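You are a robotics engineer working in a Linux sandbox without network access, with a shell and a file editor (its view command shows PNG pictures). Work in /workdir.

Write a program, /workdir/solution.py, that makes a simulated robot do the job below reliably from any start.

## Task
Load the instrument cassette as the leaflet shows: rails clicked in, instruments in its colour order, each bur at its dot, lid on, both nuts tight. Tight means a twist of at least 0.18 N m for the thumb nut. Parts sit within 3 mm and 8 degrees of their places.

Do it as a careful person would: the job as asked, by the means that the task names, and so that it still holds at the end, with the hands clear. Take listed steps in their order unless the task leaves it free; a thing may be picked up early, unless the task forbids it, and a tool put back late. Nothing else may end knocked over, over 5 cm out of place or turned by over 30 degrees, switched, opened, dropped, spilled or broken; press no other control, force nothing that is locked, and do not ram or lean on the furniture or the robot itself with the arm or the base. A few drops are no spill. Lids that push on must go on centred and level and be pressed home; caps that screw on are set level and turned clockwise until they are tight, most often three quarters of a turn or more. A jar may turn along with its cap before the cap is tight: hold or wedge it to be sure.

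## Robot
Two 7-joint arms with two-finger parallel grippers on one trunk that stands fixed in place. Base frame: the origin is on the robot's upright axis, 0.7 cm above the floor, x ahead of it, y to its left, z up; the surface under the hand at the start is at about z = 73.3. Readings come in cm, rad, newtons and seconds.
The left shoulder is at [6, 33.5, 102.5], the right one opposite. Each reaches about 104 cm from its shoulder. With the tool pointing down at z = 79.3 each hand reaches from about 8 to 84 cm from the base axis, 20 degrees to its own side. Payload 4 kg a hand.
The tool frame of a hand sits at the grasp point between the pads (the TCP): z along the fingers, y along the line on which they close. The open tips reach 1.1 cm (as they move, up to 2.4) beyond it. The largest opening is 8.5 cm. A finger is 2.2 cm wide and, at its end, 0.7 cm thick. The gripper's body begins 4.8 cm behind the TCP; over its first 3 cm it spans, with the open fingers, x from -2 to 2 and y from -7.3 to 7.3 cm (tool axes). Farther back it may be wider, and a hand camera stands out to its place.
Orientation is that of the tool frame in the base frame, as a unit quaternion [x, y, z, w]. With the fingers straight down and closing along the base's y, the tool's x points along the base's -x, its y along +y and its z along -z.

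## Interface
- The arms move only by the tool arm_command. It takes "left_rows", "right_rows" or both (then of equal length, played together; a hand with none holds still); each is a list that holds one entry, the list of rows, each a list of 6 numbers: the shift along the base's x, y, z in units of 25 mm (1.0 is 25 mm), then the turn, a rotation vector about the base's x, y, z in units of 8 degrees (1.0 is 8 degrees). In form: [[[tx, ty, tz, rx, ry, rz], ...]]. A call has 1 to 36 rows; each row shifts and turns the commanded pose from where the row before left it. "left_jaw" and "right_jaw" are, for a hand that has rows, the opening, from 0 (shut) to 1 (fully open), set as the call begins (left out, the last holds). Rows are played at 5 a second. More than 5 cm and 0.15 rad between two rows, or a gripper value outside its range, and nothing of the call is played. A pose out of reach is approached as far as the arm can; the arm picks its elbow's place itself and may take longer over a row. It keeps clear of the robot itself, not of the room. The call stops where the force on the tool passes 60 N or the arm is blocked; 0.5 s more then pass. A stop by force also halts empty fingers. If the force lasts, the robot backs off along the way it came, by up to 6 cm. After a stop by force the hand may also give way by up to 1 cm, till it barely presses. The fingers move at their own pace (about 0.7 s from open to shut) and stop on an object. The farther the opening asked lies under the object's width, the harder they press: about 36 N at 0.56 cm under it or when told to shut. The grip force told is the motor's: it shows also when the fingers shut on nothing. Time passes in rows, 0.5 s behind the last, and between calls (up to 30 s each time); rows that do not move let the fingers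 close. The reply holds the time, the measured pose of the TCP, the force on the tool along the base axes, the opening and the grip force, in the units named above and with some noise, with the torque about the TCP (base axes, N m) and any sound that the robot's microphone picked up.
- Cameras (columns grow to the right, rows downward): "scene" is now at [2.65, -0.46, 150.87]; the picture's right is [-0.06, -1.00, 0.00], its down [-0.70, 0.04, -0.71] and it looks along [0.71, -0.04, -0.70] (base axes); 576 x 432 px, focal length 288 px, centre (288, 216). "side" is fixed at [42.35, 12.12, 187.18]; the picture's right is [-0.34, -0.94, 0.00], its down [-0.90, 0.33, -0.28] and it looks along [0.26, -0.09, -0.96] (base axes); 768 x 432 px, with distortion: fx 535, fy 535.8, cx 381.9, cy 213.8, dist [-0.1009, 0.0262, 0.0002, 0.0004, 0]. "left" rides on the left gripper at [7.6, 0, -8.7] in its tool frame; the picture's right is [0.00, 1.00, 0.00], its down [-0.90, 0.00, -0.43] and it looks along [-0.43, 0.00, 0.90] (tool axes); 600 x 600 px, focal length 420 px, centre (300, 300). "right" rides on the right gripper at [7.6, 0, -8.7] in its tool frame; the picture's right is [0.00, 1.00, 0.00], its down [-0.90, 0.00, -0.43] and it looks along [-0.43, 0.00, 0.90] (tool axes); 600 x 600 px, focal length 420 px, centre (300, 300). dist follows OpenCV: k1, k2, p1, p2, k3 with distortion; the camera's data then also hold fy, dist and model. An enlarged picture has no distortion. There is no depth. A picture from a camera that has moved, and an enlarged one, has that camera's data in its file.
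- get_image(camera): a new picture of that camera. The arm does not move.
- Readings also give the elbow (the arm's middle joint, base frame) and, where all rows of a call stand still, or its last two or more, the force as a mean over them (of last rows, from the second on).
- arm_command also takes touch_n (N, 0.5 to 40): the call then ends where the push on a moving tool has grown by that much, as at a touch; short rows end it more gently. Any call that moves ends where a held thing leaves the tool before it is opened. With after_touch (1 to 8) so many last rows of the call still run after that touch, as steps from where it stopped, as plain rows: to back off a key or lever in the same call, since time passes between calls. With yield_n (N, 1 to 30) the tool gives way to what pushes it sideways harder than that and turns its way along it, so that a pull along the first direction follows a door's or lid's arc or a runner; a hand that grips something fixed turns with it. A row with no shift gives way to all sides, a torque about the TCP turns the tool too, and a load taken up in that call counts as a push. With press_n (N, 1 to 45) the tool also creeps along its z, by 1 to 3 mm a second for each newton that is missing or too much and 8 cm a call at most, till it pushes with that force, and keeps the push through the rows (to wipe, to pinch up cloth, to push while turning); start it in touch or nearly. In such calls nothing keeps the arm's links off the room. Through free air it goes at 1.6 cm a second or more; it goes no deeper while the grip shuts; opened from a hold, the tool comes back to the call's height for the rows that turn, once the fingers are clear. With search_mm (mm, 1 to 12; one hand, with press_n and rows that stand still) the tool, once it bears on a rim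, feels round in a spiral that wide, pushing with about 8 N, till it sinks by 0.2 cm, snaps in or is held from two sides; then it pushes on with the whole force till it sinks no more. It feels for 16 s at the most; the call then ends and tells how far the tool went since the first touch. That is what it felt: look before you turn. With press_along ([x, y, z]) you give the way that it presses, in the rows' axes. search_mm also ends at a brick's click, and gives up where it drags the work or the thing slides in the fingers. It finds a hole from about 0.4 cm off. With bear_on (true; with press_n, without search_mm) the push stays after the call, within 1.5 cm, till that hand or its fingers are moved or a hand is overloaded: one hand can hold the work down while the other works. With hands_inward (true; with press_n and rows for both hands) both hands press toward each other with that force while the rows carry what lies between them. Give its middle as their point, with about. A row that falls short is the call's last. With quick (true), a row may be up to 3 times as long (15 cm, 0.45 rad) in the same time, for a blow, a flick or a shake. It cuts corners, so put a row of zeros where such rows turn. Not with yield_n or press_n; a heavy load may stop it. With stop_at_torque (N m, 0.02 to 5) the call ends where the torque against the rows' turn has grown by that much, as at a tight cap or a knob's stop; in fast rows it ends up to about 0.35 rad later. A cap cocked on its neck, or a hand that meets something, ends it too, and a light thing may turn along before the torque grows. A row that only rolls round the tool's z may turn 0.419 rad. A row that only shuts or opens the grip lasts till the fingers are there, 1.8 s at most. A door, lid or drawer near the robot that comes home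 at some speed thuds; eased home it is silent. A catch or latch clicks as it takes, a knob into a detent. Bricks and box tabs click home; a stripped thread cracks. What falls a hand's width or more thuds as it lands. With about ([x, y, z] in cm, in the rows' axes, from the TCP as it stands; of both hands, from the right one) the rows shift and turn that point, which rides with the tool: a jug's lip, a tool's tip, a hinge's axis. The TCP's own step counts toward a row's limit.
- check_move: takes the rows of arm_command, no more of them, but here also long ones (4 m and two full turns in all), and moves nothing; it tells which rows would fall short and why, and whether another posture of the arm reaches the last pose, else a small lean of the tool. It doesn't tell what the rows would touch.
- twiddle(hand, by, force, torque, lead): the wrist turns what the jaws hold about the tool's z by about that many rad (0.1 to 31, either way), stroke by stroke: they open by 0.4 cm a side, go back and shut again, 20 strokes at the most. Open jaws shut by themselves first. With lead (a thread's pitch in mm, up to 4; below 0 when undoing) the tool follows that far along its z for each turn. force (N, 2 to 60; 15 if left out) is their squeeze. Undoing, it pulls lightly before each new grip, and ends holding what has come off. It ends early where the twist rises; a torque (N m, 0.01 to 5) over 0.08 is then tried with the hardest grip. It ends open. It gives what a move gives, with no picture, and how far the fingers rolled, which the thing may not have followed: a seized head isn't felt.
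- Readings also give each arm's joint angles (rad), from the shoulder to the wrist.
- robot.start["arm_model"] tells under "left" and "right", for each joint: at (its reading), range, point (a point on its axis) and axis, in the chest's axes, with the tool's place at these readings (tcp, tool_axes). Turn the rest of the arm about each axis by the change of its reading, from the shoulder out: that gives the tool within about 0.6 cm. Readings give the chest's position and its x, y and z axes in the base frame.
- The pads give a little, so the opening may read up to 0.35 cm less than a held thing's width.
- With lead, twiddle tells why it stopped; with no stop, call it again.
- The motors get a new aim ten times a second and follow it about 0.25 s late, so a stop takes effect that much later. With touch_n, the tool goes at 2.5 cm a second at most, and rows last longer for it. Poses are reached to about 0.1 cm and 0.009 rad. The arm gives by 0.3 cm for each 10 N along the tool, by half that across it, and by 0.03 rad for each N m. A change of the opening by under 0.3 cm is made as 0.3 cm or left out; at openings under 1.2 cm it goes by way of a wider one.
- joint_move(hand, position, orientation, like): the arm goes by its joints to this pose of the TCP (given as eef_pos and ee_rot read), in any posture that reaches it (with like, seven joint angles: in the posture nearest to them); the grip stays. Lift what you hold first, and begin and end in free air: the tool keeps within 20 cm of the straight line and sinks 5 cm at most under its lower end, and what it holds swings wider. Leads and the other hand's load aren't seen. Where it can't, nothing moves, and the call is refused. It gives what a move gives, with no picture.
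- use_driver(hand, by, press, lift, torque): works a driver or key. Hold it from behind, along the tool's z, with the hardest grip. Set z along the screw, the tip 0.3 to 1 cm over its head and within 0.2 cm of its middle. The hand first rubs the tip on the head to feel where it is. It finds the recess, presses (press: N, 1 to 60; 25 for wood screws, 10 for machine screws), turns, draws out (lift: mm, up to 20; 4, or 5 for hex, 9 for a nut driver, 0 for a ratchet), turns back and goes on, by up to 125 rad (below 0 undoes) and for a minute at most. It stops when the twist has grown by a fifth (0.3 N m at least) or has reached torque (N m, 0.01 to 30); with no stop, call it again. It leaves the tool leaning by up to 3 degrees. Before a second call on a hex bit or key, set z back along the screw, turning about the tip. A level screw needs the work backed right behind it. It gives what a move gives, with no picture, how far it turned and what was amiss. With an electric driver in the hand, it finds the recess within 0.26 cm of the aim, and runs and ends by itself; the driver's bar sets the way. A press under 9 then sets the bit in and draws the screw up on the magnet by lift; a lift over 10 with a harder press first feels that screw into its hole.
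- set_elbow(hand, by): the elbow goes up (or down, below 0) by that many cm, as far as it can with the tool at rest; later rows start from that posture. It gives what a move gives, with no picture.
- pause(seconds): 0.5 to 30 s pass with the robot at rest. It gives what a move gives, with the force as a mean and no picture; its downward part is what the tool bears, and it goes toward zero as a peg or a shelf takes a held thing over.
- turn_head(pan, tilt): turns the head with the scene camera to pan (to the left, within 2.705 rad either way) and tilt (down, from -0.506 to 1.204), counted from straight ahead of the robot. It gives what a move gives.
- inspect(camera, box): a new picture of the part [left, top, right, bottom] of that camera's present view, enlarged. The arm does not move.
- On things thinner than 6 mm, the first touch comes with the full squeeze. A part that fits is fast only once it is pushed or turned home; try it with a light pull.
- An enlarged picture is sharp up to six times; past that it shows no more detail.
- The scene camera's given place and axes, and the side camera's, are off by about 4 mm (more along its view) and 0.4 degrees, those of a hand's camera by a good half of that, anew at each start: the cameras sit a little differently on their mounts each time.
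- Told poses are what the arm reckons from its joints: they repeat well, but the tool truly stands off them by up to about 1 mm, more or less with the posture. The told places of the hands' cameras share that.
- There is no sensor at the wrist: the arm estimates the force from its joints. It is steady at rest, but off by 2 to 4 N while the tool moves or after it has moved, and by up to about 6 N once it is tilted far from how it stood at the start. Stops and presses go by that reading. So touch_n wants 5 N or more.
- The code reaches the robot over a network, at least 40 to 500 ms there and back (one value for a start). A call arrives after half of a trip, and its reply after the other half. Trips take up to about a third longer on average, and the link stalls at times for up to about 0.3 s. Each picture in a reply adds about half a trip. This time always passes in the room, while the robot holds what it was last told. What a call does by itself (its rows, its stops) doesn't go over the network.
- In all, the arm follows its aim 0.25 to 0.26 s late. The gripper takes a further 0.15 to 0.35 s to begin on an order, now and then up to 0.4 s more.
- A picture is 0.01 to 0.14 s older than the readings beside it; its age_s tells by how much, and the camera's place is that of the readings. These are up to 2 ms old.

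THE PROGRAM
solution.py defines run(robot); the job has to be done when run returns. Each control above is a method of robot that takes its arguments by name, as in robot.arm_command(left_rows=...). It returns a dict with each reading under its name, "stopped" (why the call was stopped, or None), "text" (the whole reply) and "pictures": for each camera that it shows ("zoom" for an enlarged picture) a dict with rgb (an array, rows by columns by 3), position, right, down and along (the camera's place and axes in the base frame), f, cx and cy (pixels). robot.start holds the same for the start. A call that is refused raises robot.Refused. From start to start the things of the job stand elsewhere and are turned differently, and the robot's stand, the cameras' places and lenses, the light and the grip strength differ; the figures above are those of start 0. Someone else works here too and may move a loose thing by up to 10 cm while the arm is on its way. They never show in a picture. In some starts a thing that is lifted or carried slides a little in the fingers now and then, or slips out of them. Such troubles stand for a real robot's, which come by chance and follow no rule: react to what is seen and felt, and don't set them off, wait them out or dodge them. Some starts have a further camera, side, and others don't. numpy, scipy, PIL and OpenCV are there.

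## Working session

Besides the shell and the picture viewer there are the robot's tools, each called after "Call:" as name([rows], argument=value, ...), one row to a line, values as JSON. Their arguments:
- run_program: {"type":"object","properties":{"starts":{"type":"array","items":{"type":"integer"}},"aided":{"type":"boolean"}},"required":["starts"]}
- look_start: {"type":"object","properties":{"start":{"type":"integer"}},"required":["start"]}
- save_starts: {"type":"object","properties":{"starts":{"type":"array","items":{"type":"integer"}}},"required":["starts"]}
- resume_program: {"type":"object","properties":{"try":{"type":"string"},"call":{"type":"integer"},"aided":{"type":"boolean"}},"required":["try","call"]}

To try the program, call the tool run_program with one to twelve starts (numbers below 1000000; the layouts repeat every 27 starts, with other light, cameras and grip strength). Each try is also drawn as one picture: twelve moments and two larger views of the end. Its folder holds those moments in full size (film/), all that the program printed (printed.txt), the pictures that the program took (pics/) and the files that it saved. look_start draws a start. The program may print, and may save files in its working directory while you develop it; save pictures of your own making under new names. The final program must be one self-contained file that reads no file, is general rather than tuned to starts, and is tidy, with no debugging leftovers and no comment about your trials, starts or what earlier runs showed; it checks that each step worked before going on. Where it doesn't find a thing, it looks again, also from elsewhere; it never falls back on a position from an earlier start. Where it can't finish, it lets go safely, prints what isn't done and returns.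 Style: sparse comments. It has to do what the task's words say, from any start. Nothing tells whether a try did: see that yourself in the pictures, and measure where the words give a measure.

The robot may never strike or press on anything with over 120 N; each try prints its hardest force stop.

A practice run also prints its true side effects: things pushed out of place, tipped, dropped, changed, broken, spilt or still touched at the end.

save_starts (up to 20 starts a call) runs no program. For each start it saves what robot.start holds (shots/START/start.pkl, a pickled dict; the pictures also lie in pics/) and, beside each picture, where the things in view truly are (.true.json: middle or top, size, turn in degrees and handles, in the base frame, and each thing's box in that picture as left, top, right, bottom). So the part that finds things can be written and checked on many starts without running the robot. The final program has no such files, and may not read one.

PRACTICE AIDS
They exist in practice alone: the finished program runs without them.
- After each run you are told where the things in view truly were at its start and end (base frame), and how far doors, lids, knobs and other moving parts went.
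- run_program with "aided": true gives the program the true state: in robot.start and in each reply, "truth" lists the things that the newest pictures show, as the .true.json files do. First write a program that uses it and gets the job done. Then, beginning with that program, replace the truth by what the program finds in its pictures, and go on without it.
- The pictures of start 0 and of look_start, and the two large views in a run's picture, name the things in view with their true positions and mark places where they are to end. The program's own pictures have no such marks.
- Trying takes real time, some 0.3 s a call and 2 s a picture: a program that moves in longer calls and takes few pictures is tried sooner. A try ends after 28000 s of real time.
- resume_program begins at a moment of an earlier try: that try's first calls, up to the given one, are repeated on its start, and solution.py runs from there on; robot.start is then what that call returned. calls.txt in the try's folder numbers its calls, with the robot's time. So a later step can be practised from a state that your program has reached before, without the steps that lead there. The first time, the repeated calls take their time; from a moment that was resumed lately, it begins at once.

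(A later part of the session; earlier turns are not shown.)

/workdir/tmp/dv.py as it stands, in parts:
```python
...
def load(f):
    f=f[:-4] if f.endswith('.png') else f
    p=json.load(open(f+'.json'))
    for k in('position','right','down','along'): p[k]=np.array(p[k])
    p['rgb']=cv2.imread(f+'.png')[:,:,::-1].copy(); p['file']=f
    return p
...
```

```bash
cd /workdir; grep -v '~fit' runs/009_start0/out.txt | cut -c1-210 | sed -n '1,400p' | grep -v 'guess' | sed -n '12,230p'
```

```text
 left rail [63.16 40.2  75.25] [([63.2, 40.3, 75.0], -7.0, 0, [74.1, 75.9]), ([68.0, 39.7, 75.0], -7.0, 0, [74.1, 75.9])]
 bur block [ 62.68 -40.92  74.67] [([62.7, -40.6, 74.9], -158.0, 0, [74.1, 75.6])]
 red instrument [ 65.47 -23.99  74.64] [([65.5, -24.0, 75.3], -97.0, 0, [74.8, 75.8])]
 orange instrument [ 61.41 -23.31  73.98] [([61.5, -23.5, 75.3], -97.0, 0, [74.8, 75.8])]
 yellow instrument [ 73.72 -24.94  73.8 ] [([73.4, -25.0, 75.3], -97.0, 0, [74.8, 75.8])]
 green instrument [ 57.31 -22.93  74.63] [([57.6, -23.0, 75.3], -97.0, 0, [74.8, 75.8])]
 purple instrument [ 69.5  -24.48  74.07] [([69.5, -24.5, 75.3], -97.0, 0, [74.8, 75.8])]
 grey bur [ 76.53 -24.55  74.62] [([76.6, -24.4, 74.6], 36.0, 93, [74.0, 75.3])]
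 gold bur [ 77.08 -46.16  74.24] [([77.2, -46.1, 73.8], 73.0, 90, [73.3, 74.4])]
 white bur [ 75.23 -37.05  73.65] [([75.1, -36.7, 74.5], -53.0, 83, [73.7, 75.3])]
 brown bur [ 79.33 -27.31  76.07] [([79.4, -27.2, 75.9], -97.0, 0, [74.1, 77.7])]
 pink bur None [([80.5, -18.8, 75.9], -97.0, 0, [74.1, 77.6])]
 black bur [ 76.17 -31.01  73.73] [([76.1, -30.8, 74.6], -137.0, 90, [74.1, 75.2])]
 lid [78.53 34.7  76.72] [([78.6, 34.8, 76.7], -97.0, 0, [74.1, 79.2])]
 left nut [66.07 25.8  74.89] []
 right nut [61.17 26.6  75.36] []
 > locate right rail
  > examine right rail
     #19 37s l rows=9 jaw=1.00 [62.69 41.   87.1 ] F [-1.6  0.   2.1] w 8.53 0.1
     #21 39s l rows=6 [73.63 39.59 87.1 ] F [-0.8  1.7  2.2] w 8.53 0.0
  < examine True 6.6s
 loc [67.87 39.67 75.12] [([63.2, 40.3, 75.0], -7.0, 0, [74.1, 75.9]), ([68.0, 39.7, 75.0], -7.0, 0, [74.1, 75.9])]
 Plan(left c0.0 w1.2 g<0.00 0.00 2.85 |180.0 0.0 0.0> t<67.87 39.68 77.07 |-180.0 0.1 82.7> to<64.72 -1.41 76.85 |180.0 0.0 -9.0>)
 > take right rail Plan(left c0.0 w1.2 g<0.00 0.00 2.85 |180.0 0.0 0.0> t<67.87 39.68 77.07 |-180.0 0.1 82.7> to<64.72 -1.41 76.85 |180.0 0.0 -9.0>)
    #23 44s l rows=16 jaw=0.41 [67.9  39.66 79.59] F [-2.1  2.4  1.6] w 3.48 0.1
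    #25 45s l rows=4 jaw=0.26 [67.93 39.68 78.86] F [-1.   1.   2.3] w 2.19 0.0
    #26 48s l rows=9 touch_n=8 [67.94 39.7  77.07] F [-1.8  1.1  3.3] w 2.19 0.0
    #27 49s l rows=3 jaw=0.00 [67.95 39.7  77.09] F [-1.8  2.5  2.9] w 1.16 35.9
    #28 51s l rows=5 [67.91 39.69 78.58] F [-1.1  0.4 -0.9] w 1.16 35.9
    #29 53s l rows=6 [67.91 39.64 84.49] F [-1.2  1.8 -1.2] w 1.16 35.8
   #30 57s r rows=18 jaw=1.00 [59.83 -9.98 89.72] F [ 0.6 -0.4  1.5] w 8.53 0.1
   grid112 V15 <67.11 2.18 73.42 |0.1 -0.1 -9.0> d<0.11 -0.08 -0.08 |0.1 -0.1 -0.0>
   #32 62s l rows=19 [64.78 -1.38 78.7 ] F [-0.4 -0.3  2.4] w 1.19 35.7
   #34 68s l rows=27 [ 37.98  48.02 100.53] F [-0.7 -0.1  0.3] w 1.19 36.1
   #35 76s r rows=36 jaw=1.00 [54.76 -0.42 88.77] F [ 1.5 -0.5  1.6] w 8.53 0.1
   #36 77s r rows=4 jaw=1.00 [55.21  1.12 89.67] F [ 0.7 -0.7  0.5] w 8.53 0.0
   grid113 V17 <67.03 2.19 73.50 |-0.1 -0.3 -9.0> d<-0.08 -0.00 0.09 |-0.1 -0.3 -0.0>
 inhand 0.00 0.00 0.00 |-0.0 0.0 0.0 [37.95 48.   98.53] [([63.2, 40.3, 75.0], -7.0, 0, [74.1, 75.9]), ([38.0, 48.0, 98.5], -65.0, 0, [97.6, 99.4])]
   #40 86s l rows=36 [42.68 39.36 96.51] F [-2.   1.9  1.4] w 1.19 36.0
   #41 94s l rows=36 [47.36 30.74 92.51] F [-1.4  2.1 -0.1] w 1.19 36.0
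   #42 101s l rows=36 [52.01 22.09 88.58] F [-3.4  1.6  1.3] w 1.19 36.2
   #43 109s l rows=36 [56.73 13.43 84.63] F [-1.8  0.8 -0.1] w 1.19 36.1
   #44 117s l rows=36 [61.8   5.49 80.91] F [ 1.9 12.1  3.7] w 1.19 35.7
   #45 122s l rows=24 [64.4  -0.72 78.13] F [-1.8  1.3  1.9] w 1.19 35.7
    rel -0.58 0.76 1.32 |0.4 0.3 -0.7
   #46 126s l rows=15 [64.78 -1.6  77.19] F [-1.4  0.5  0. ] w 1.19 35.8
   #47 127s l rows=2 [64.78 -1.59 77.2 ] F [-1.5  0.5 -0.1] w 1.19 35.9
 h 0.3
    rel -0.06 -0.07 0.39 |-0.1 0.1 -0.1
   #48 128s l rows=2 [64.79 -1.6  77.15] F [-0.9 -0.5  1.6] w 1.19 35.7
   #49 129s l rows=2 [64.78 -1.6  77.15] F [-1.2 -0.5  1.7] w 1.19 35.3
 h 0.23
    rel -0.06 -0.08 0.34 |-0.1 0.1 -0.3
   #50 130s l rows=2 [64.78 -1.6  77.15] F [-2.   0.   4.1] w 1.19 35.6
   #51 131s l rows=2 [64.77 -1.6  77.15] F [-0.6 -0.4  2.6] w 1.19 35.2
 h 0.15
    rel -0.07 -0.08 0.34 |-0.1 0.1 -0.1
   #52 132s l rows=2 [64.77 -1.62 77.15] F [-2.4  0.7  5.8] w 1.19 36.3
   #53 133s l rows=2 [64.78 -1.63 77.15] F [-1.2  0.5  2.9] w 1.19 35.8
 h 0.08
    rel -0.05 -0.11 0.34 |-0.1 -0.0 -0.1
   #54 134s l rows=2 [64.78 -1.62 77.15] F [-2.2  1.5  6.2] w 1.19 35.4
   #55 134s l rows=2 [64.79 -1.64 77.14] F [-2.5  0.6  3.7] w 1.19 35.6
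 h 0.0
    rel -0.04 -0.13 0.33 |-0.2 -0.0 -0.1
   #56 136s l rows=4 [64.82 -1.64 77.14] F [-3.8  1.2  8.5] w 1.19 35.7
   #57 137s l rows=2 [64.83 -1.63 77.14] F [-2.8  0.4  6.4] w 1.19 35.9
 h -0.2
    rel 0.00 -0.11 0.33 |-0.4 -0.0 -0.3
   #58 138s l rows=4 [64.86 -1.6  77.17] F [-4.5  2.4 11.4] w 1.19 35.7
   #59 139s l rows=2 [64.86 -1.61 77.17] F [-4.1  1.8 10.3] w 1.19 35.8
 h -0.4
    rel 0.03 -0.09 0.36 |-0.4 -0.0 -0.3
   #60 141s l rows=4 [64.86 -1.61 77.17] F [-5.4  2.7 13.1] w 1.19 35.5
   #61 142s l rows=2 [64.87 -1.62 77.16] F [-6.3  2.4 11.6] w 1.19 35.2
 h -0.6
    rel 0.04 -0.10 0.35 |-0.4 -0.0 -0.3
   #62 143s l rows=4 [64.87 -1.63 77.16] F [-7.5  3.1 14.5] w 1.19 36.0
   #63 144s l rows=2 [64.87 -1.63 77.16] F [-7.8  3.5 15.4] w 1.19 35.5
 h -0.8
    rel 0.04 -0.11 0.35 |-0.4 -0.0 -0.3
   #64 147s l rows=15 [64.86 -1.67 77.14] F [-13.2   5.3  33.5] w 1.19 35.9
   #65 148s l rows=2 [64.85 -1.68 77.13] F [-13.    5.2  33.4] w 1.19 36.2
 h -1.0
    rel 0.05 -0.16 0.32 |-0.3 -0.5 -0.1
   #66 151s l rows=3 jaw=0.19 [64.81 -1.63 77.12] F [-2.5  0.4 -0.7] w 1.59 0.2
   #67 153s l rows=7 [64.82 -1.36 76.62] F [-2.7 -0.8  0.1] w 1.59 0.1
   #68 155s l rows=7 [64.81 -1.41 83.83] F [-0.2 -1.2 -0.1] w 1.59 0.0
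 seated 0.05 -0.24 0.25 |-6.0 -2.2 0.1 [64.81 -1.51 74.82] [([63.2, 40.3, 75.0], -7.0, 0, [74.1, 75.9]), ([64.8, -1.5, 75.1], -99.0, 7, [74.1, 76.1])]
 > locate left rail
  > examine left rail
     #70 158s l rows=12 jaw=1.00 [60.41 35.54 86.97] F [-2.1 -0.7  1.9] w 8.53 0.1
     #72 160s l rows=6 [50.26 39.69 86.98] F [-0.8 -0.5  0.4] w 8.53 0.0
  < examine True 7.5s
 loc [63.14 40.19 75.19] [([63.2, 40.3, 75.0], -7.0, 0, [74.1, 75.9]), ([64.8, -1.5, 75.1], -99.0, 7, [74.1, 76.1])]
 Plan(left c0.0 w1.2 g<0.00 0.00 2.85 |180.0 0.0 0.0> t<63.17 40.19 77.14 |-179.1 0.1 82.6> to<66.07 6.39 76.77 |180.0 0.0 -9.0>)
 > take left rail Plan(left c0.0 w1.2 g<0.00 0.00 2.85 |180.0 0.0 0.0> t<63.17 40.19 77.14 |-179.1 0.1 82.6> to<66.07 6.39 76.77 |180.0 0.0 -9.0>)
    #74 163s l rows=8 jaw=0.41 [63.12 40.16 79.58] F [-2.1  0.2 -0.1] w 3.51 0.0
    #76 165s l rows=5 jaw=0.26 [63.15 40.25 78.76] F [-2.8 -0.7  1.4] w 2.24 0.0
    #77 167s l rows=9 touch_n=8 [63.15 40.27 77.  ] F [-1.8 -0.7  3.6] w 2.24 0.0
    #78 169s l rows=3 jaw=0.00 [63.14 40.27 77.  ] F [-1.8 -0.6  3.5] w 1.16 35.8
    #79 171s l rows=5 [63.18 40.28 78.6 ] F [-0.2  0.3 -2.6] w 1.16 35.4
    #80 172s l rows=6 [63.12 40.3  84.24] F [-0.6  0.1  0. ] w 1.16 35.9
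   #81 174s r rows=5 jaw=1.00 [56.22  6.39 89.6 ] F [ 1.  -0.2  1.8] w 8.53 0.1
   grid133 V24 <67.04 2.17 73.50 |-0.0 -0.3 -9.1> d<-0.06 -0.01 0.08 |-0.0 -0.3 -0.0>
   #83 178s l rows=17 [65.99  6.48 78.45] F [-0.6  0.  -0.2] w 1.19 35.7
   #85 187s r rows=36 jaw=1.00 [ 58.46 -16.11  87.37] F [ 1.8 -0.4  0.9] w 8.53 0.0
   #86 189s r rows=10 jaw=1.00 [61.14 -2.13 89.55] F [ 1.5 -1.   1.1] w 8.53 0.1
   grid134 V26 <67.07 2.20 73.43 |0.0 -0.1 -9.0> d<0.02 0.03 -0.07 |0.0 -0.1 0.0>
 inhand 0.11 -0.20 0.05 |0.7 -0.1 -0.2 [66.1   6.22 76.64] [([66.0, 6.4, 76.5], -99.0, 0, [75.6, 77.4]), ([64.8, -1.5, 75.1], -99.0, 7, [74.1, 76.1])]
   #90 192s l rows=6 [65.86  6.73 77.25] F [-2.   1.3  2. ] w 1.19 35.7
    rel -0.05 0.07 0.54 |0.2 -0.2 0.2
   #91 193s l rows=4 [65.85  6.69 77.01] F [-3.5  0.   1.9] w 1.19 36.1
   #92 194s l rows=2 [65.85  6.69 77.  ] F [-3.5  0.   2. ] w 1.19 35.7
 h 0.3
    rel -0.05 0.03 0.29 |0.2 -0.2 0.2
   #93 195s l rows=2 [65.87  6.66 76.9 ] F [-2.8  0.6  2.8] w 1.19 35.7
   #94 196s l rows=2 [65.86  6.67 76.91] F [-3.1  0.6  2.8] w 1.19 36.4
 h 0.23
    rel -0.04 0.01 0.20 |0.2 -0.2 0.2
   #95 197s l rows=2 [65.87  6.66 76.91] F [-3.   0.5  2.7] w 1.19 35.9
   #96 198s l rows=2 [65.87  6.67 76.91] F [-3.2  0.6  3. ] w 1.19 36.0
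 h 0.15
    rel -0.03 0.01 0.20 |0.2 -0.2 0.2
   #97 199s l rows=2 [65.88  6.66 76.82] F [-2.6  0.6  2.8] w 1.19 35.4
   #98 200s l rows=2 [65.87  6.66 76.82] F [-2.6  0.7  3.2] w 1.19 35.6
 h 0.08
    rel -0.03 0.00 0.11 |0.2 -0.2 0.2
   #99 201s l rows=2 [65.88  6.65 76.82] F [-3.   0.9  4.7] w 1.19 35.8
   #100 202s l rows=2 [65.88  6.65 76.82] F [-2.8  0.9  4.8] w 1.19 35.7
 h 0.0
    rel -0.01 -0.01 0.11 |0.2 -0.2 0.2
   #101 203s l rows=4 [65.91  6.63 76.81] F [-3.8  1.4  7.5] w 1.19 35.5
   #102 204s l rows=2 [65.91  6.63 76.81] F [-3.7  1.3  7.5] w 1.19 35.4
 h -0.2
    rel 0.02 -0.02 0.10 |0.2 -0.2 0.2
   #103 205s l rows=4 [65.9   6.62 76.81] F [-3.8  1.9 10.1] w 1.19 36.0
   #104 206s l rows=2 [65.9   6.62 76.81] F [-3.8  1.8 10.1] w 1.19 35.8
 h -0.4
    rel 0.02 -0.03 0.11 |0.2 -0.5 0.2
   #105 208s l rows=4 [65.9   6.62 76.8 ] F [-5.   2.4 13. ] w 1.19 36.2
   #106 208s l rows=2 [65.9   6.62 76.8 ] F [-5.   2.5 12.9] w 1.19 35.6
 h -0.6
    rel 0.02 -0.03 0.10 |0.2 -0.5 0.2
   #107 210s l rows=4 [65.9   6.61 76.8 ] F [-6.3  3.1 15.8] w 1.19 35.6
   #108 211s l rows=2 [65.9   6.61 76.8 ] F [-6.2  3.  15.8] w 1.19 36.1
 h -0.8
    rel 0.02 -0.04 0.10 |0.2 -0.5 0.1
   #109 212s l rows=4 [65.9   6.61 76.79] F [-7.4  3.7 18.6] w 1.19 35.4
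   #110 213s l rows=2 [65.9   6.61 76.79] F [-7.4  3.7 18.5] w 1.19 36.0
 h -1.0
    rel 0.02 -0.04 0.09 |0.2 -0.5 0.1
   #111 215s l rows=3 jaw=0.19 [65.86  6.63 76.81] F [-2.1  0.7  1. ] w 1.59 0.0
   #112 217s l rows=7 [65.86  6.7  77.66] F [-2.4  1.8 -2.6] w 1.59 0.1
   #113 219s l rows=7 [65.87  6.65 83.88] F [-1.9  1.  -0.6] w 1.59 0.0
 seated -0.01 -0.01 0.11 |1.1 0.1 0.1 [66.01  6.39 74.9 ] [([65.9, 6.6, 74.9], -99.0, 0, [74.0, 75.8]), ([64.8, -1.5, 75.1], -99.0, 7, [74.1, 76.1])]
 > locate bur block
  > examine bur block
     #115 224s r rows=20 jaw=1.00 [ 57.29 -40.89  86.37] F [0.9 0.1 0.7] w 8.53 0.1
     #117 226s r rows=6 [ 56.05 -29.96  86.35] F [1.  0.  0.2] w 8.53 0.1
  < examine True 9.4s
 loc [ 62.72 -40.76  74.93] [([62.7, -40.6, 74.9], -158.0, 0, [74.1, 75.6])]
 Plan(right c0.5 w2.2 g<-0.41 -0.00 3.28 |180.0 -10.0 0.0> t<62.33 -40.88 77.46 |179.2 -9.8 21.5> to<72.64 0.46 77.28 |180.0 -10.0 80.9>)
 > take bur block Plan(right c0.5 w2.2 g<-0.41 -0.00 3.28 |180.0 -10.0 0.0> t<62.33 -40.88 77.46 |179.2 -9.8 21.5> to<72.64 0.46 77.28 |180.0 -10.0 80.9>)
    #119 229s r rows=7 jaw=0.41 [ 62.35 -40.84  79.9 ] F [ 0.8  0.4 -0.2] w 3.56 0.1
    #121 230s r rows=4 jaw=0.38 [ 62.39 -40.86  79.22] F [0.7 0.6 1.7] w 3.24 0.0
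    #122 233s r rows=9 touch_n=8 [ 62.3  -40.83  77.46] F [1.  0.3 2.7] w 3.24 0.0
    #123 235s r rows=4 jaw=0.00 [ 62.3  -40.82  77.47] F [0.8 0.3 2.6] w 2.19 35.3
    #124 236s r rows=5 [ 62.35 -40.84  78.94] F [ 1.2  1.  -1.8] w 2.19 35.5
    #125 238s r rows=6 [ 62.33 -40.84  84.82] F [ 0.4  1.  -0.7] w 2.19 35.8
   #126 241s l rows=11 jaw=1.00 [70.85 14.71 85.21] F [-1.9  3.   0.6] w 8.48 0.0
   grid154 V33 <66.92 2.48 73.47 |-0.1 -0.0 -8.9> d<-0.17 0.29 -0.03 |-0.1 -0.0 0.1>
   #128 244s l rows=15 [ 37.99  47.96 100.41] F [-0.8 -0.8  0.9] w 8.48 0.1
   #129 249s r rows=20 [72.62  0.52 78.99] F [ 1.   0.2 -0.2] w 2.19 35.7
   #131 253s l rows=15 jaw=1.00 [71.6  14.62 85.43] F [-0.9  2.2  1.2] w 8.48 0.0
   grid155 V35 <66.91 2.49 73.46 |-0.1 -0.0 -9.0> d<-0.01 0.00 -0.01 |-0.1 -0.0 -0.0>
 inhand 0.01 0.20 -0.01 |0.5 -0.1 -0.0 [72.56  0.96 76.5 ] [([72.6, 1.0, 76.5], -99.0, 1, [75.7, 77.3])]
   #135 255s r rows=5 [72.66  0.76 77.94] F [0.3 0.7 0.9] w 2.19 36.0
    rel 0.02 -0.01 0.69 |-0.1 -0.0 0.1
   #136 256s r rows=4 [72.66  0.75 77.75] F [0.1 0.8 1. ] w 2.19 35.2
   #137 257s r rows=2 [72.66  0.75 77.7 ] F [0.1 0.8 1. ] w 2.19 36.2
 h 0.5
    rel 0.01 -0.02 0.45 |-0.1 -0.0 0.1
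   #138 258s r rows=3 [72.67  0.76 77.63] F [0.1 0.8 1.1] w 2.19 36.4
   #139 259s r rows=2 [72.66  0.75 77.6 ] F [0.2 0.8 1.1] w 2.19 35.6
 h 0.38
    rel 0.01 -0.02 0.35 |-0.1 -0.0 0.1
   #140 261s r rows=3 [72.7   0.78 77.49] F [0.2 1.1 1.8] w 2.19 35.4
   #141 262s r rows=2 [72.7   0.78 77.49] F [0.2 1.2 1.8] w 2.19 35.9
 h 0.25
    rel 0.04 -0.05 0.24 |-0.1 -0.0 0.1
   #142 263s r rows=3 [72.71  0.78 77.48] F [-0.7  0.7  4.4] w 2.19 35.9
   #143 264s r rows=2 [72.71  0.78 77.48] F [-0.7  0.8  4.7] w 2.19 36.0
 h 0.12
    rel 0.05 -0.06 0.23 |-0.1 -0.2 0.1
   #144 265s r rows=3 [72.7   0.78 77.48] F [-1.3  0.4  6. ] w 2.19 35.9
   #145 266s r rows=2 [72.7   0.78 77.48] F [-1.3  0.4  6.1] w 2.19 35.9
 h 0.0
    rel 0.05 -0.05 0.23 |-0.1 -0.2 0.1
   #146 267s r rows=4 [72.7   0.79 77.47] F [-2.7 -0.3  8.4] w 2.19 35.9
   #147 268s r rows=2 [72.71  0.79 77.47] F [-2.6 -0.2  8.4] w 2.19 36.1
 h -0.2
    rel 0.06 -0.06 0.22 |-0.2 -0.1 -0.0
   #148 270s r rows=4 [72.7   0.79 77.47] F [-3.2  0.2 10.7] w 2.19 35.8
   #149 270s r rows=2 [72.7   0.79 77.47] F [-2.8  0.3 10.1] w 2.19 35.7
 h -0.4
    rel 0.07 -0.05 0.22 |-0.2 -0.3 -0.0
   #150 272s r rows=4 [72.7   0.8  77.46] F [-3.7 -0.2 12.5] w 2.19 35.2
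   #151 273s r rows=2 [72.68  0.82 77.29] F [-2.5  0.4 10.8] w 2.19 35.8
 h -0.6
    rel 0.10 -0.02 0.04 |-0.1 -0.4 0.1
   #152 274s r rows=4 [72.68  0.83 77.29] F [-3.5 -0.2 13. ] w 2.19 36.0
   #153 275s r rows=2 [72.68  0.83 77.29] F [-3.4 -0.5 12.8] w 2.19 35.8
 h -0.8
    rel 0.11 -0.02 0.04 |-0.1 -0.4 0.1
   #154 276s r rows=4 [72.68  0.83 77.29] F [-4.9 -1.  15.5] w 2.19 35.7
   #155 278s r rows=2 [72.68  0.83 77.29] F [-3.6 -0.9 14.3] w 2.19 35.4
 h -1.0
    rel 0.11 -0.02 0.04 |-0.1 -0.4 0.1
```

```bash
cd /workdir && cat > tmp/lg.sh <<'E'
#!/bin/sh
# tmp/lg.sh run from to : compact log
grep -v '~fit' runs/$1/out.txt | grep -v 'guess' | awk -v a="#$2 " -v b="#$3 " 'index($0,a){p=1} p{print} index($0,b){exit}' | sed 's/  */ /g' | cut -c1-${4:-200}
E
chmod +x tmp/lg.sh; tmp/lg.sh 009_start0 156 999; grep -il 'click\|sound\|thud' runs/009*/out.txt; echo; tmp/lg.sh 009_start1 27 99; python3 - <<'E'
import pickle
L=pickle.load(open('runs/009_start0/log.pkl','rb'))
print(L[150][4]['text']); print(L[150][4].keys())
import collections
for s in (0,1,2,15):
    L=pickle.load(open(f'runs/009_start{s}/log.pkl','rb'))
    d=collections.Counter();n=collections.Counter()
    for l in L: d[l[1]]+=l[5];n[l[1]]+=1
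    print(s,L[-1][4]['time'],dict(d),dict(n))
E
```

```text
 #156 280s r rows=3 jaw=0.31 [72.63 0.84 77.29] F [-1. 1.3 0.8] w 2.57 0.2
 #157 282s r rows=7 [72.66 0.77 78.24] F [ 0.6 0.3 -0.3] w 2.57 0.1
 #158 283s r rows=6 [72.64 0.74 83.98] F [0.6 0.4 0.8] w 2.57 0.0
 seated 0.00 -0.01 -0.04 |0.4 -1.2 0.1 [72.59 1.19 74.72] [([72.7, 1.3, 74.8], -99.0, 2, [73.8, 75.7])]
 > locate red instrument
 > examine red instrument
 #160 286s r rows=11 jaw=1.00 [ 65.44 -29.36 87.74] F [ 0.9 0.3 -0.1] w 8.53 0.0
 #162 288s r rows=6 [ 54.49 -28. 87.71] F [ 2.2 -0.3 0.3] w 8.53 0.2
 < examine True 6.4s
 loc [ 65.47 -24.15 75.34] [([65.5, -24.0, 75.3], -97.0, 0, [74.8, 75.8])]
 Plan(right c0.0 w1.0 g<0.00 0.00 2.00 |180.0 0.0 0.0> t<65.47 -24.16 77.34 |180.0 -0.2 82.5> to<60.81 3.44 77.12 |180.0 0.0 81.1>)
 > take red instrument Plan(right c0.0 w1.0 g<0.00 0.00 2.00 |180.0 0.0 0.0> t<65.47 -24.16 77.34 |180.0 -0.2 82.5> to<60.81 3.44 77.12 |180.0 0.0 81.1>)
 #164 291s r rows=7 jaw=0.41 [ 65.51 -24.19 79.75] F [0.1 0.5 0.5] w 3.51 0.1
 #166 292s r rows=4 jaw=0.24 [ 65.44 -24.11 79.03] F [0.1 0. 1.4] w 2.0 0.1
 #167 294s r rows=9 touch_n=8 [ 65.45 -24.11 77.28] F [ 0.3 -0.3 2.2] w 2.0 0.1
 #168 296s r rows=3 jaw=0.00 [ 65.46 -24.12 77.29] F [ 0.5 -0.3 2.4] w 1.0 36.2
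 #169 298s r rows=5 [ 65.43 -24.14 78.78] F [ 0.6 -0.8 -0.6] w 0.97 35.6
 #170 300s r rows=6 [ 65.5 -24.14 83.91] F [-0.3 0. -0.3] w 0.97 35.7
 #171 307s l rows=32 jaw=1.00 [49.71 -5.16 86.01] F [-2.2 0.9 3.4] w 8.48 0.1
 grid161 V42 <66.89 2.31 73.49 |0.1 -0.1 -8.9> d<-0.00 -0.18 0.02 |0.1 -0.1 0.1>
 #173 310s r rows=15 [60.76 3.39 78.9 ] F [ 0.8 0.6 -0.1] w 0.97 35.9
 #175 312s l rows=36 jaw=1.00 [45.85 -4.14 85.87] F [-1. 1.4 3.4] w 8.48 0.1 left hand out of reach, approached as far as the arm can: row 3 (row 3: the arm would meet the other arm; short by 0.4 cm a
 #176 313s l rows=3 jaw=1.00 [45.86 -4.16 85.82] F [-1. 1.4 3.2] w 8.48 0.0
 #177 314s l rows=4 [45.86 -4.16 85.83] F [-1. 1.4 3.2] w 8.48 0.1 left hand out of reach, approached as far as the arm can: row 1 (row 1: the arm would meet the other arm; short by 1.0 cm and 0.0 rad
 Traceback (most recent call last):
 File "solution.py", line 1343, in run
 try: place(j,part)
 ~~~~~^^^^^^^^
 File "solution.py", line 1324, in place
 fix=watch(c,arm,part,G(max(part.entry+.7,1.8)))
 File "solution.py", line 1300, in watch
 w.travel(c.best_stance(w,poses,costs,pts,c.obstacles()+[(gripper(arm.opening),hover)]),FULL_OPENING)
 ~~~~~~~~^^^^^^^^^^^^^^^^^^^^^^^^^^^^^^^^^^^^^^^^^^^^^^^^^^^^^^^^^^^^^^^^^^^^^^^^^^^^^^^^^^^^^^^^^^^^
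 File "solution.py", line 668, in travel
 self.move(*path, pace=3 if self.held else 4.5, **self.jaw(opening))
 ~~~~~~~~~^^^^^^^^^^^^^^^^^^^^^^^^^^^^^^^^^^^^^^^^^^^^^^^^^^^^^^^^^^
 File "solution.py", line 660, in move
 raise Setback(stopped)
<run_path>.Setback: out of reach

During handling of the above exception, another exception occurred:

Traceback (most recent call last):
 File "solution.py", line 1279, in run
 try: f(robot)
 ~^^^^^^^
 File "solution.py", line 1347, in run
 a.held=None; a.set_opening(a.opening+.5); a.rise()
 ~~~~~~^^
 File "solution.py", line 677, in rise
 self.move(raised(self.aim, 1), self.aloft(raised(self.aim, 2)[None])[0])
 ~~~~~~~~~^^^^^^^^^^^^^^^^^^^^^^^^^^^^^^^^^^^^^^^^^^^^^^^^^^^^^^^^^^^^^^^
 File "solution.py", line 660, in move
 raise Setback(stopped)
<run_path>.Setback: out of reach

runs/009_start2/out.txt

 #27 55s l rows=3 jaw=0.00 [59.64 44.37 76.9 ] F [1.7 0.4 0.8] w 1.15 37.9
 #28 57s l rows=5 [59.66 44.42 78.44] F [ 1.8 -0.2 -1.3] w 1.15 37.8
 #29 59s l rows=6 [59.61 44.36 84.19] F [ 1.6 -0.2 -1.6] w 1.15 37.9
 #30 63s r rows=16 jaw=1.00 [61.85 -6.22 87.35] F [-0.5 0. 0.7] w 8.51 0.0
 grid98 V15 <60.94 10.30 73.43 |0.1 0.2 11.8> d<-0.06 0.05 0.10 |0.1 0.2 0.2>
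 #32 68s l rows=18 [60.04 6.01 78.45] F [ 0.1 -0.7 0.9] w 1.2 37.6
 #34 76s l rows=30 [ 37.96 48.02 100.5 ] F [0.7 0.4 0.9] w 1.2 37.7
 #35 83s r rows=34 jaw=1.00 [44.86 4.7 92.42] F [ 1.2 -2.8 1.4] w 8.51 0.0
 grid99 V17 <61.03 10.35 73.37 |0.1 -0.0 11.7> d<0.10 0.03 -0.06 |0.1 -0.0 -0.1>
 inhand -0.00 0.00 0.00 |-0.0 0.0 -0.0 [37.91 48. 98.6 ] [([55.0, 44.6, 75.0], -3.0, 0, [74.1, 75.9]), ([38.0, 48.0, 98.6], 115.0, 1, [97.6, 99.5])]
 #39 92s l rows=36 [42.63 39.3 95.76] F [ 0.8 -1.2 -0.7] w 1.2 38.2
 #40 100s l rows=36 [47.34 30.73 91.13] F [ 2.4 -1.1 1.8] w 1.2 37.8
 #41 108s l rows=36 [51.98 22.11 86.46] F [-0.5 0.2 0.9] w 1.2 37.6
 #42 116s l rows=36 [56.64 13.5 81.75] F [ 1. -2.3 1.9] w 1.2 37.8
 #43 121s l rows=33 [59.17 8.82 79.28] F [ 0.4 -0.8 0.6] w 1.2 37.6 left hand out of reach, approached as far as the arm can: row 21 (row 21: the arm would meet the other arm; short by 0.3 cm and 0.01
 #44 122s l rows=3 jaw=0.20 [59.17 8.82 79.28] F [ 0.2 -1. 0.7] w 1.73 0.1
 #45 124s l rows=5 [59.17 8.84 83.73] F [ 0.7 -0.8 0.3] w 1.73 0.0
 #46 126s r rows=3 jaw=1.00 [44.86 4.71 92.42] F [ 1.2 -3.2 1.5] w 8.51 0.1
 #47 126s r rows=4 [44.83 4.68 92.81] F [ 0.6 -3.4 1.3] w 8.51 0.1 right hand out of reach, approached as far as the arm can: row 1 (row 1: the arm would meet the other arm; short by 0.6 cm and 0.0 ra
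 Traceback (most recent call last):
 File "solution.py", line 1343, in run
 try: place(j,part)
 ~~~~~^^^^^^^^
 File "solution.py", line 1325, in place
 arm.move(G(part.entry+.15),pace=.3)
 ~~~~~~~~^^^^^^^^^^^^^^^^^^^^^^^^^^^
 File "solution.py", line 660, in move
 raise Setback(stopped)
<run_path>.Setback: out of reach

During handling of the above exception, another exception occurred:

Traceback (most recent call last):
 File "solution.py", line 1279, in run
 try: f(robot)
 ~^^^^^^^
 File "solution.py", line 1347, in run
 a.held=None; a.set_opening(a.opening+.5); a.rise()
 ~~~~~~^^
 File "solution.py", line 677, in rise
 self.move(raised(self.aim, 1), self.aloft(raised(self.aim, 2)[None])[0])
 ~~~~~~~~~^^^^^^^^^^^^^^^^^^^^^^^^^^^^^^^^^^^^^^^^^^^^^^^^^^^^^^^^^^^^^^^
 File "solution.py", line 660, in move
 raise Setback(stopped)
<run_path>.Setback: out of reach

time: 272.8
left_eef_pos: [71.58, 14.62, 85.46]
left_ee_rot: [0.841, -0.307, 0.15, 0.42]
left_contact_force: [-1.0, 2.2, 1.2]
left_mean force: [-1.05, 2.32, 1.23]
left_ft_torque: [0.23, -0.59, -0.08]
left_gripper_width: 8.48
left_grip_force: 0.0
left_joint angles: [-0.379, 1.309, -0.869, 0.897, -0.101, 1.14, 0.796]
left_elbow: [43.4, 48.71, 113.81]
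right_eef_pos: [72.68, 0.82, 77.29]
right_ee_rot: [0.756, 0.648, 0.072, -0.054]
right_contact_force: [-2.5, 0.4, 10.8]
right_mean force: [-3.3, 0.04, 11.76]
right_ft_torque: [-0.35, 0.11, -0.14]
right_gripper_width: 2.19
right_grip_force: 35.8
right_joint angles: [0.412, 1.299, 0.026, 0.466, -0.178, 1.276, 1.054]
right_elbow: [43.39, -17.19, 113.8]
right joints allow a turn about the tool's z of: [4.189, -2.094]
chest position: [0.0, 0.0, 102.49]
chest axes: [[1.0, 0.0, 0.0002], [0.0, 1.0, 0.0], [-0.0002, 0.0, 1.0]]
head pan, tilt: [-0.056, 0.777]
dict_keys(['stopped', 'text', 'time', 'left_eef_pos', 'left_ee_rot', 'left_contact_force', 'left_ft_torque', 'left_gripper_width', 'left_grip_force', 'left_joint angles', 'left_elbow', 'right_eef_pos', 'right_ee_rot', 'right_contact_force', 'right_ft_torque', 'right_gripper_width', 'right_grip_force', 'right_joint angles', 'right_elbow', 'chest position', 'chest axes', 'head pan, tilt', 'truth', 'left_mean force', 'right_mean force', "left joints allow a turn about the tool's z of", "right joints allow a turn about the tool's z of", 'taken', '1.61 times; it has an f, cx and cy of its own', '3.26 times; it has an f, cx and cy of its own', '2.85 times; it has an f, cx and cy of its own', '2.84 times; it has an f, cx and cy of its own', '2.01 times; it has an f, cx and cy of its own', '2.27 times; it has an f, cx and cy of its own', '1.49 times; it has an f, cx and cy of its own', '1.80 times; it has an f, cx and cy of its own', '2.55 times; it has an f, cx and cy of its own', '1.67 times; it has an f, cx and cy of its own', '2.54 times; it has an f, cx and cy of its own', '6.00 times; it has an f, cx and cy of its own', '2.63 times; it has an f, cx and cy of its own', '2.26 times; it has an f, cx and cy of its own', '1.48 times;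 it has an f, cx and cy of its own', '1.65 times; it has an f, cx and cy of its own', '1.44 times; it has an f, cx and cy of its own', '1.30 times; it has an f, cx and cy of its own', '2.61 times; it has an f, cx and cy of its own', '1.77 times; it has an f, cx and cy of its own', '1.96 times; it has an f, cx and cy of its own', '1.36 times; it has an f, cx and cy of its own', '1.62 times; it has an f, cx and cy of its own', '5.68 times; it has an f, cx and cy of its own', '2.23 times; it has an f, cx and cy of its own', '1.19 times; it has an f, cx and cy of its own'])
0 313.9 {'arm_command': 532.8324916362762, 'get_image': 3.178555488586426, 'inspect': 33.472431659698486} {'arm_command': 133, 'get_image': 5, 'inspect': 39}
1 126.5 {'arm_command': 173.18995356559753, 'get_image': 3.476553201675415, 'inspect': 17.582467555999756} {'arm_command': 27, 'get_image': 5, 'inspect': 15}
2 1002.8 {'arm_command': 1593.4988288879395, 'get_image': 4.467231035232544, 'inspect': 21.1055965423584} {'arm_command': 150, 'get_image': 5, 'inspect': 15}
15 397.0 {'arm_command': 620.4631586074829, 'get_image': 4.171652555465698, 'inspect': 55.19100999832153} {'arm_command': 146, 'get_image': 5, 'inspect': 46}
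```

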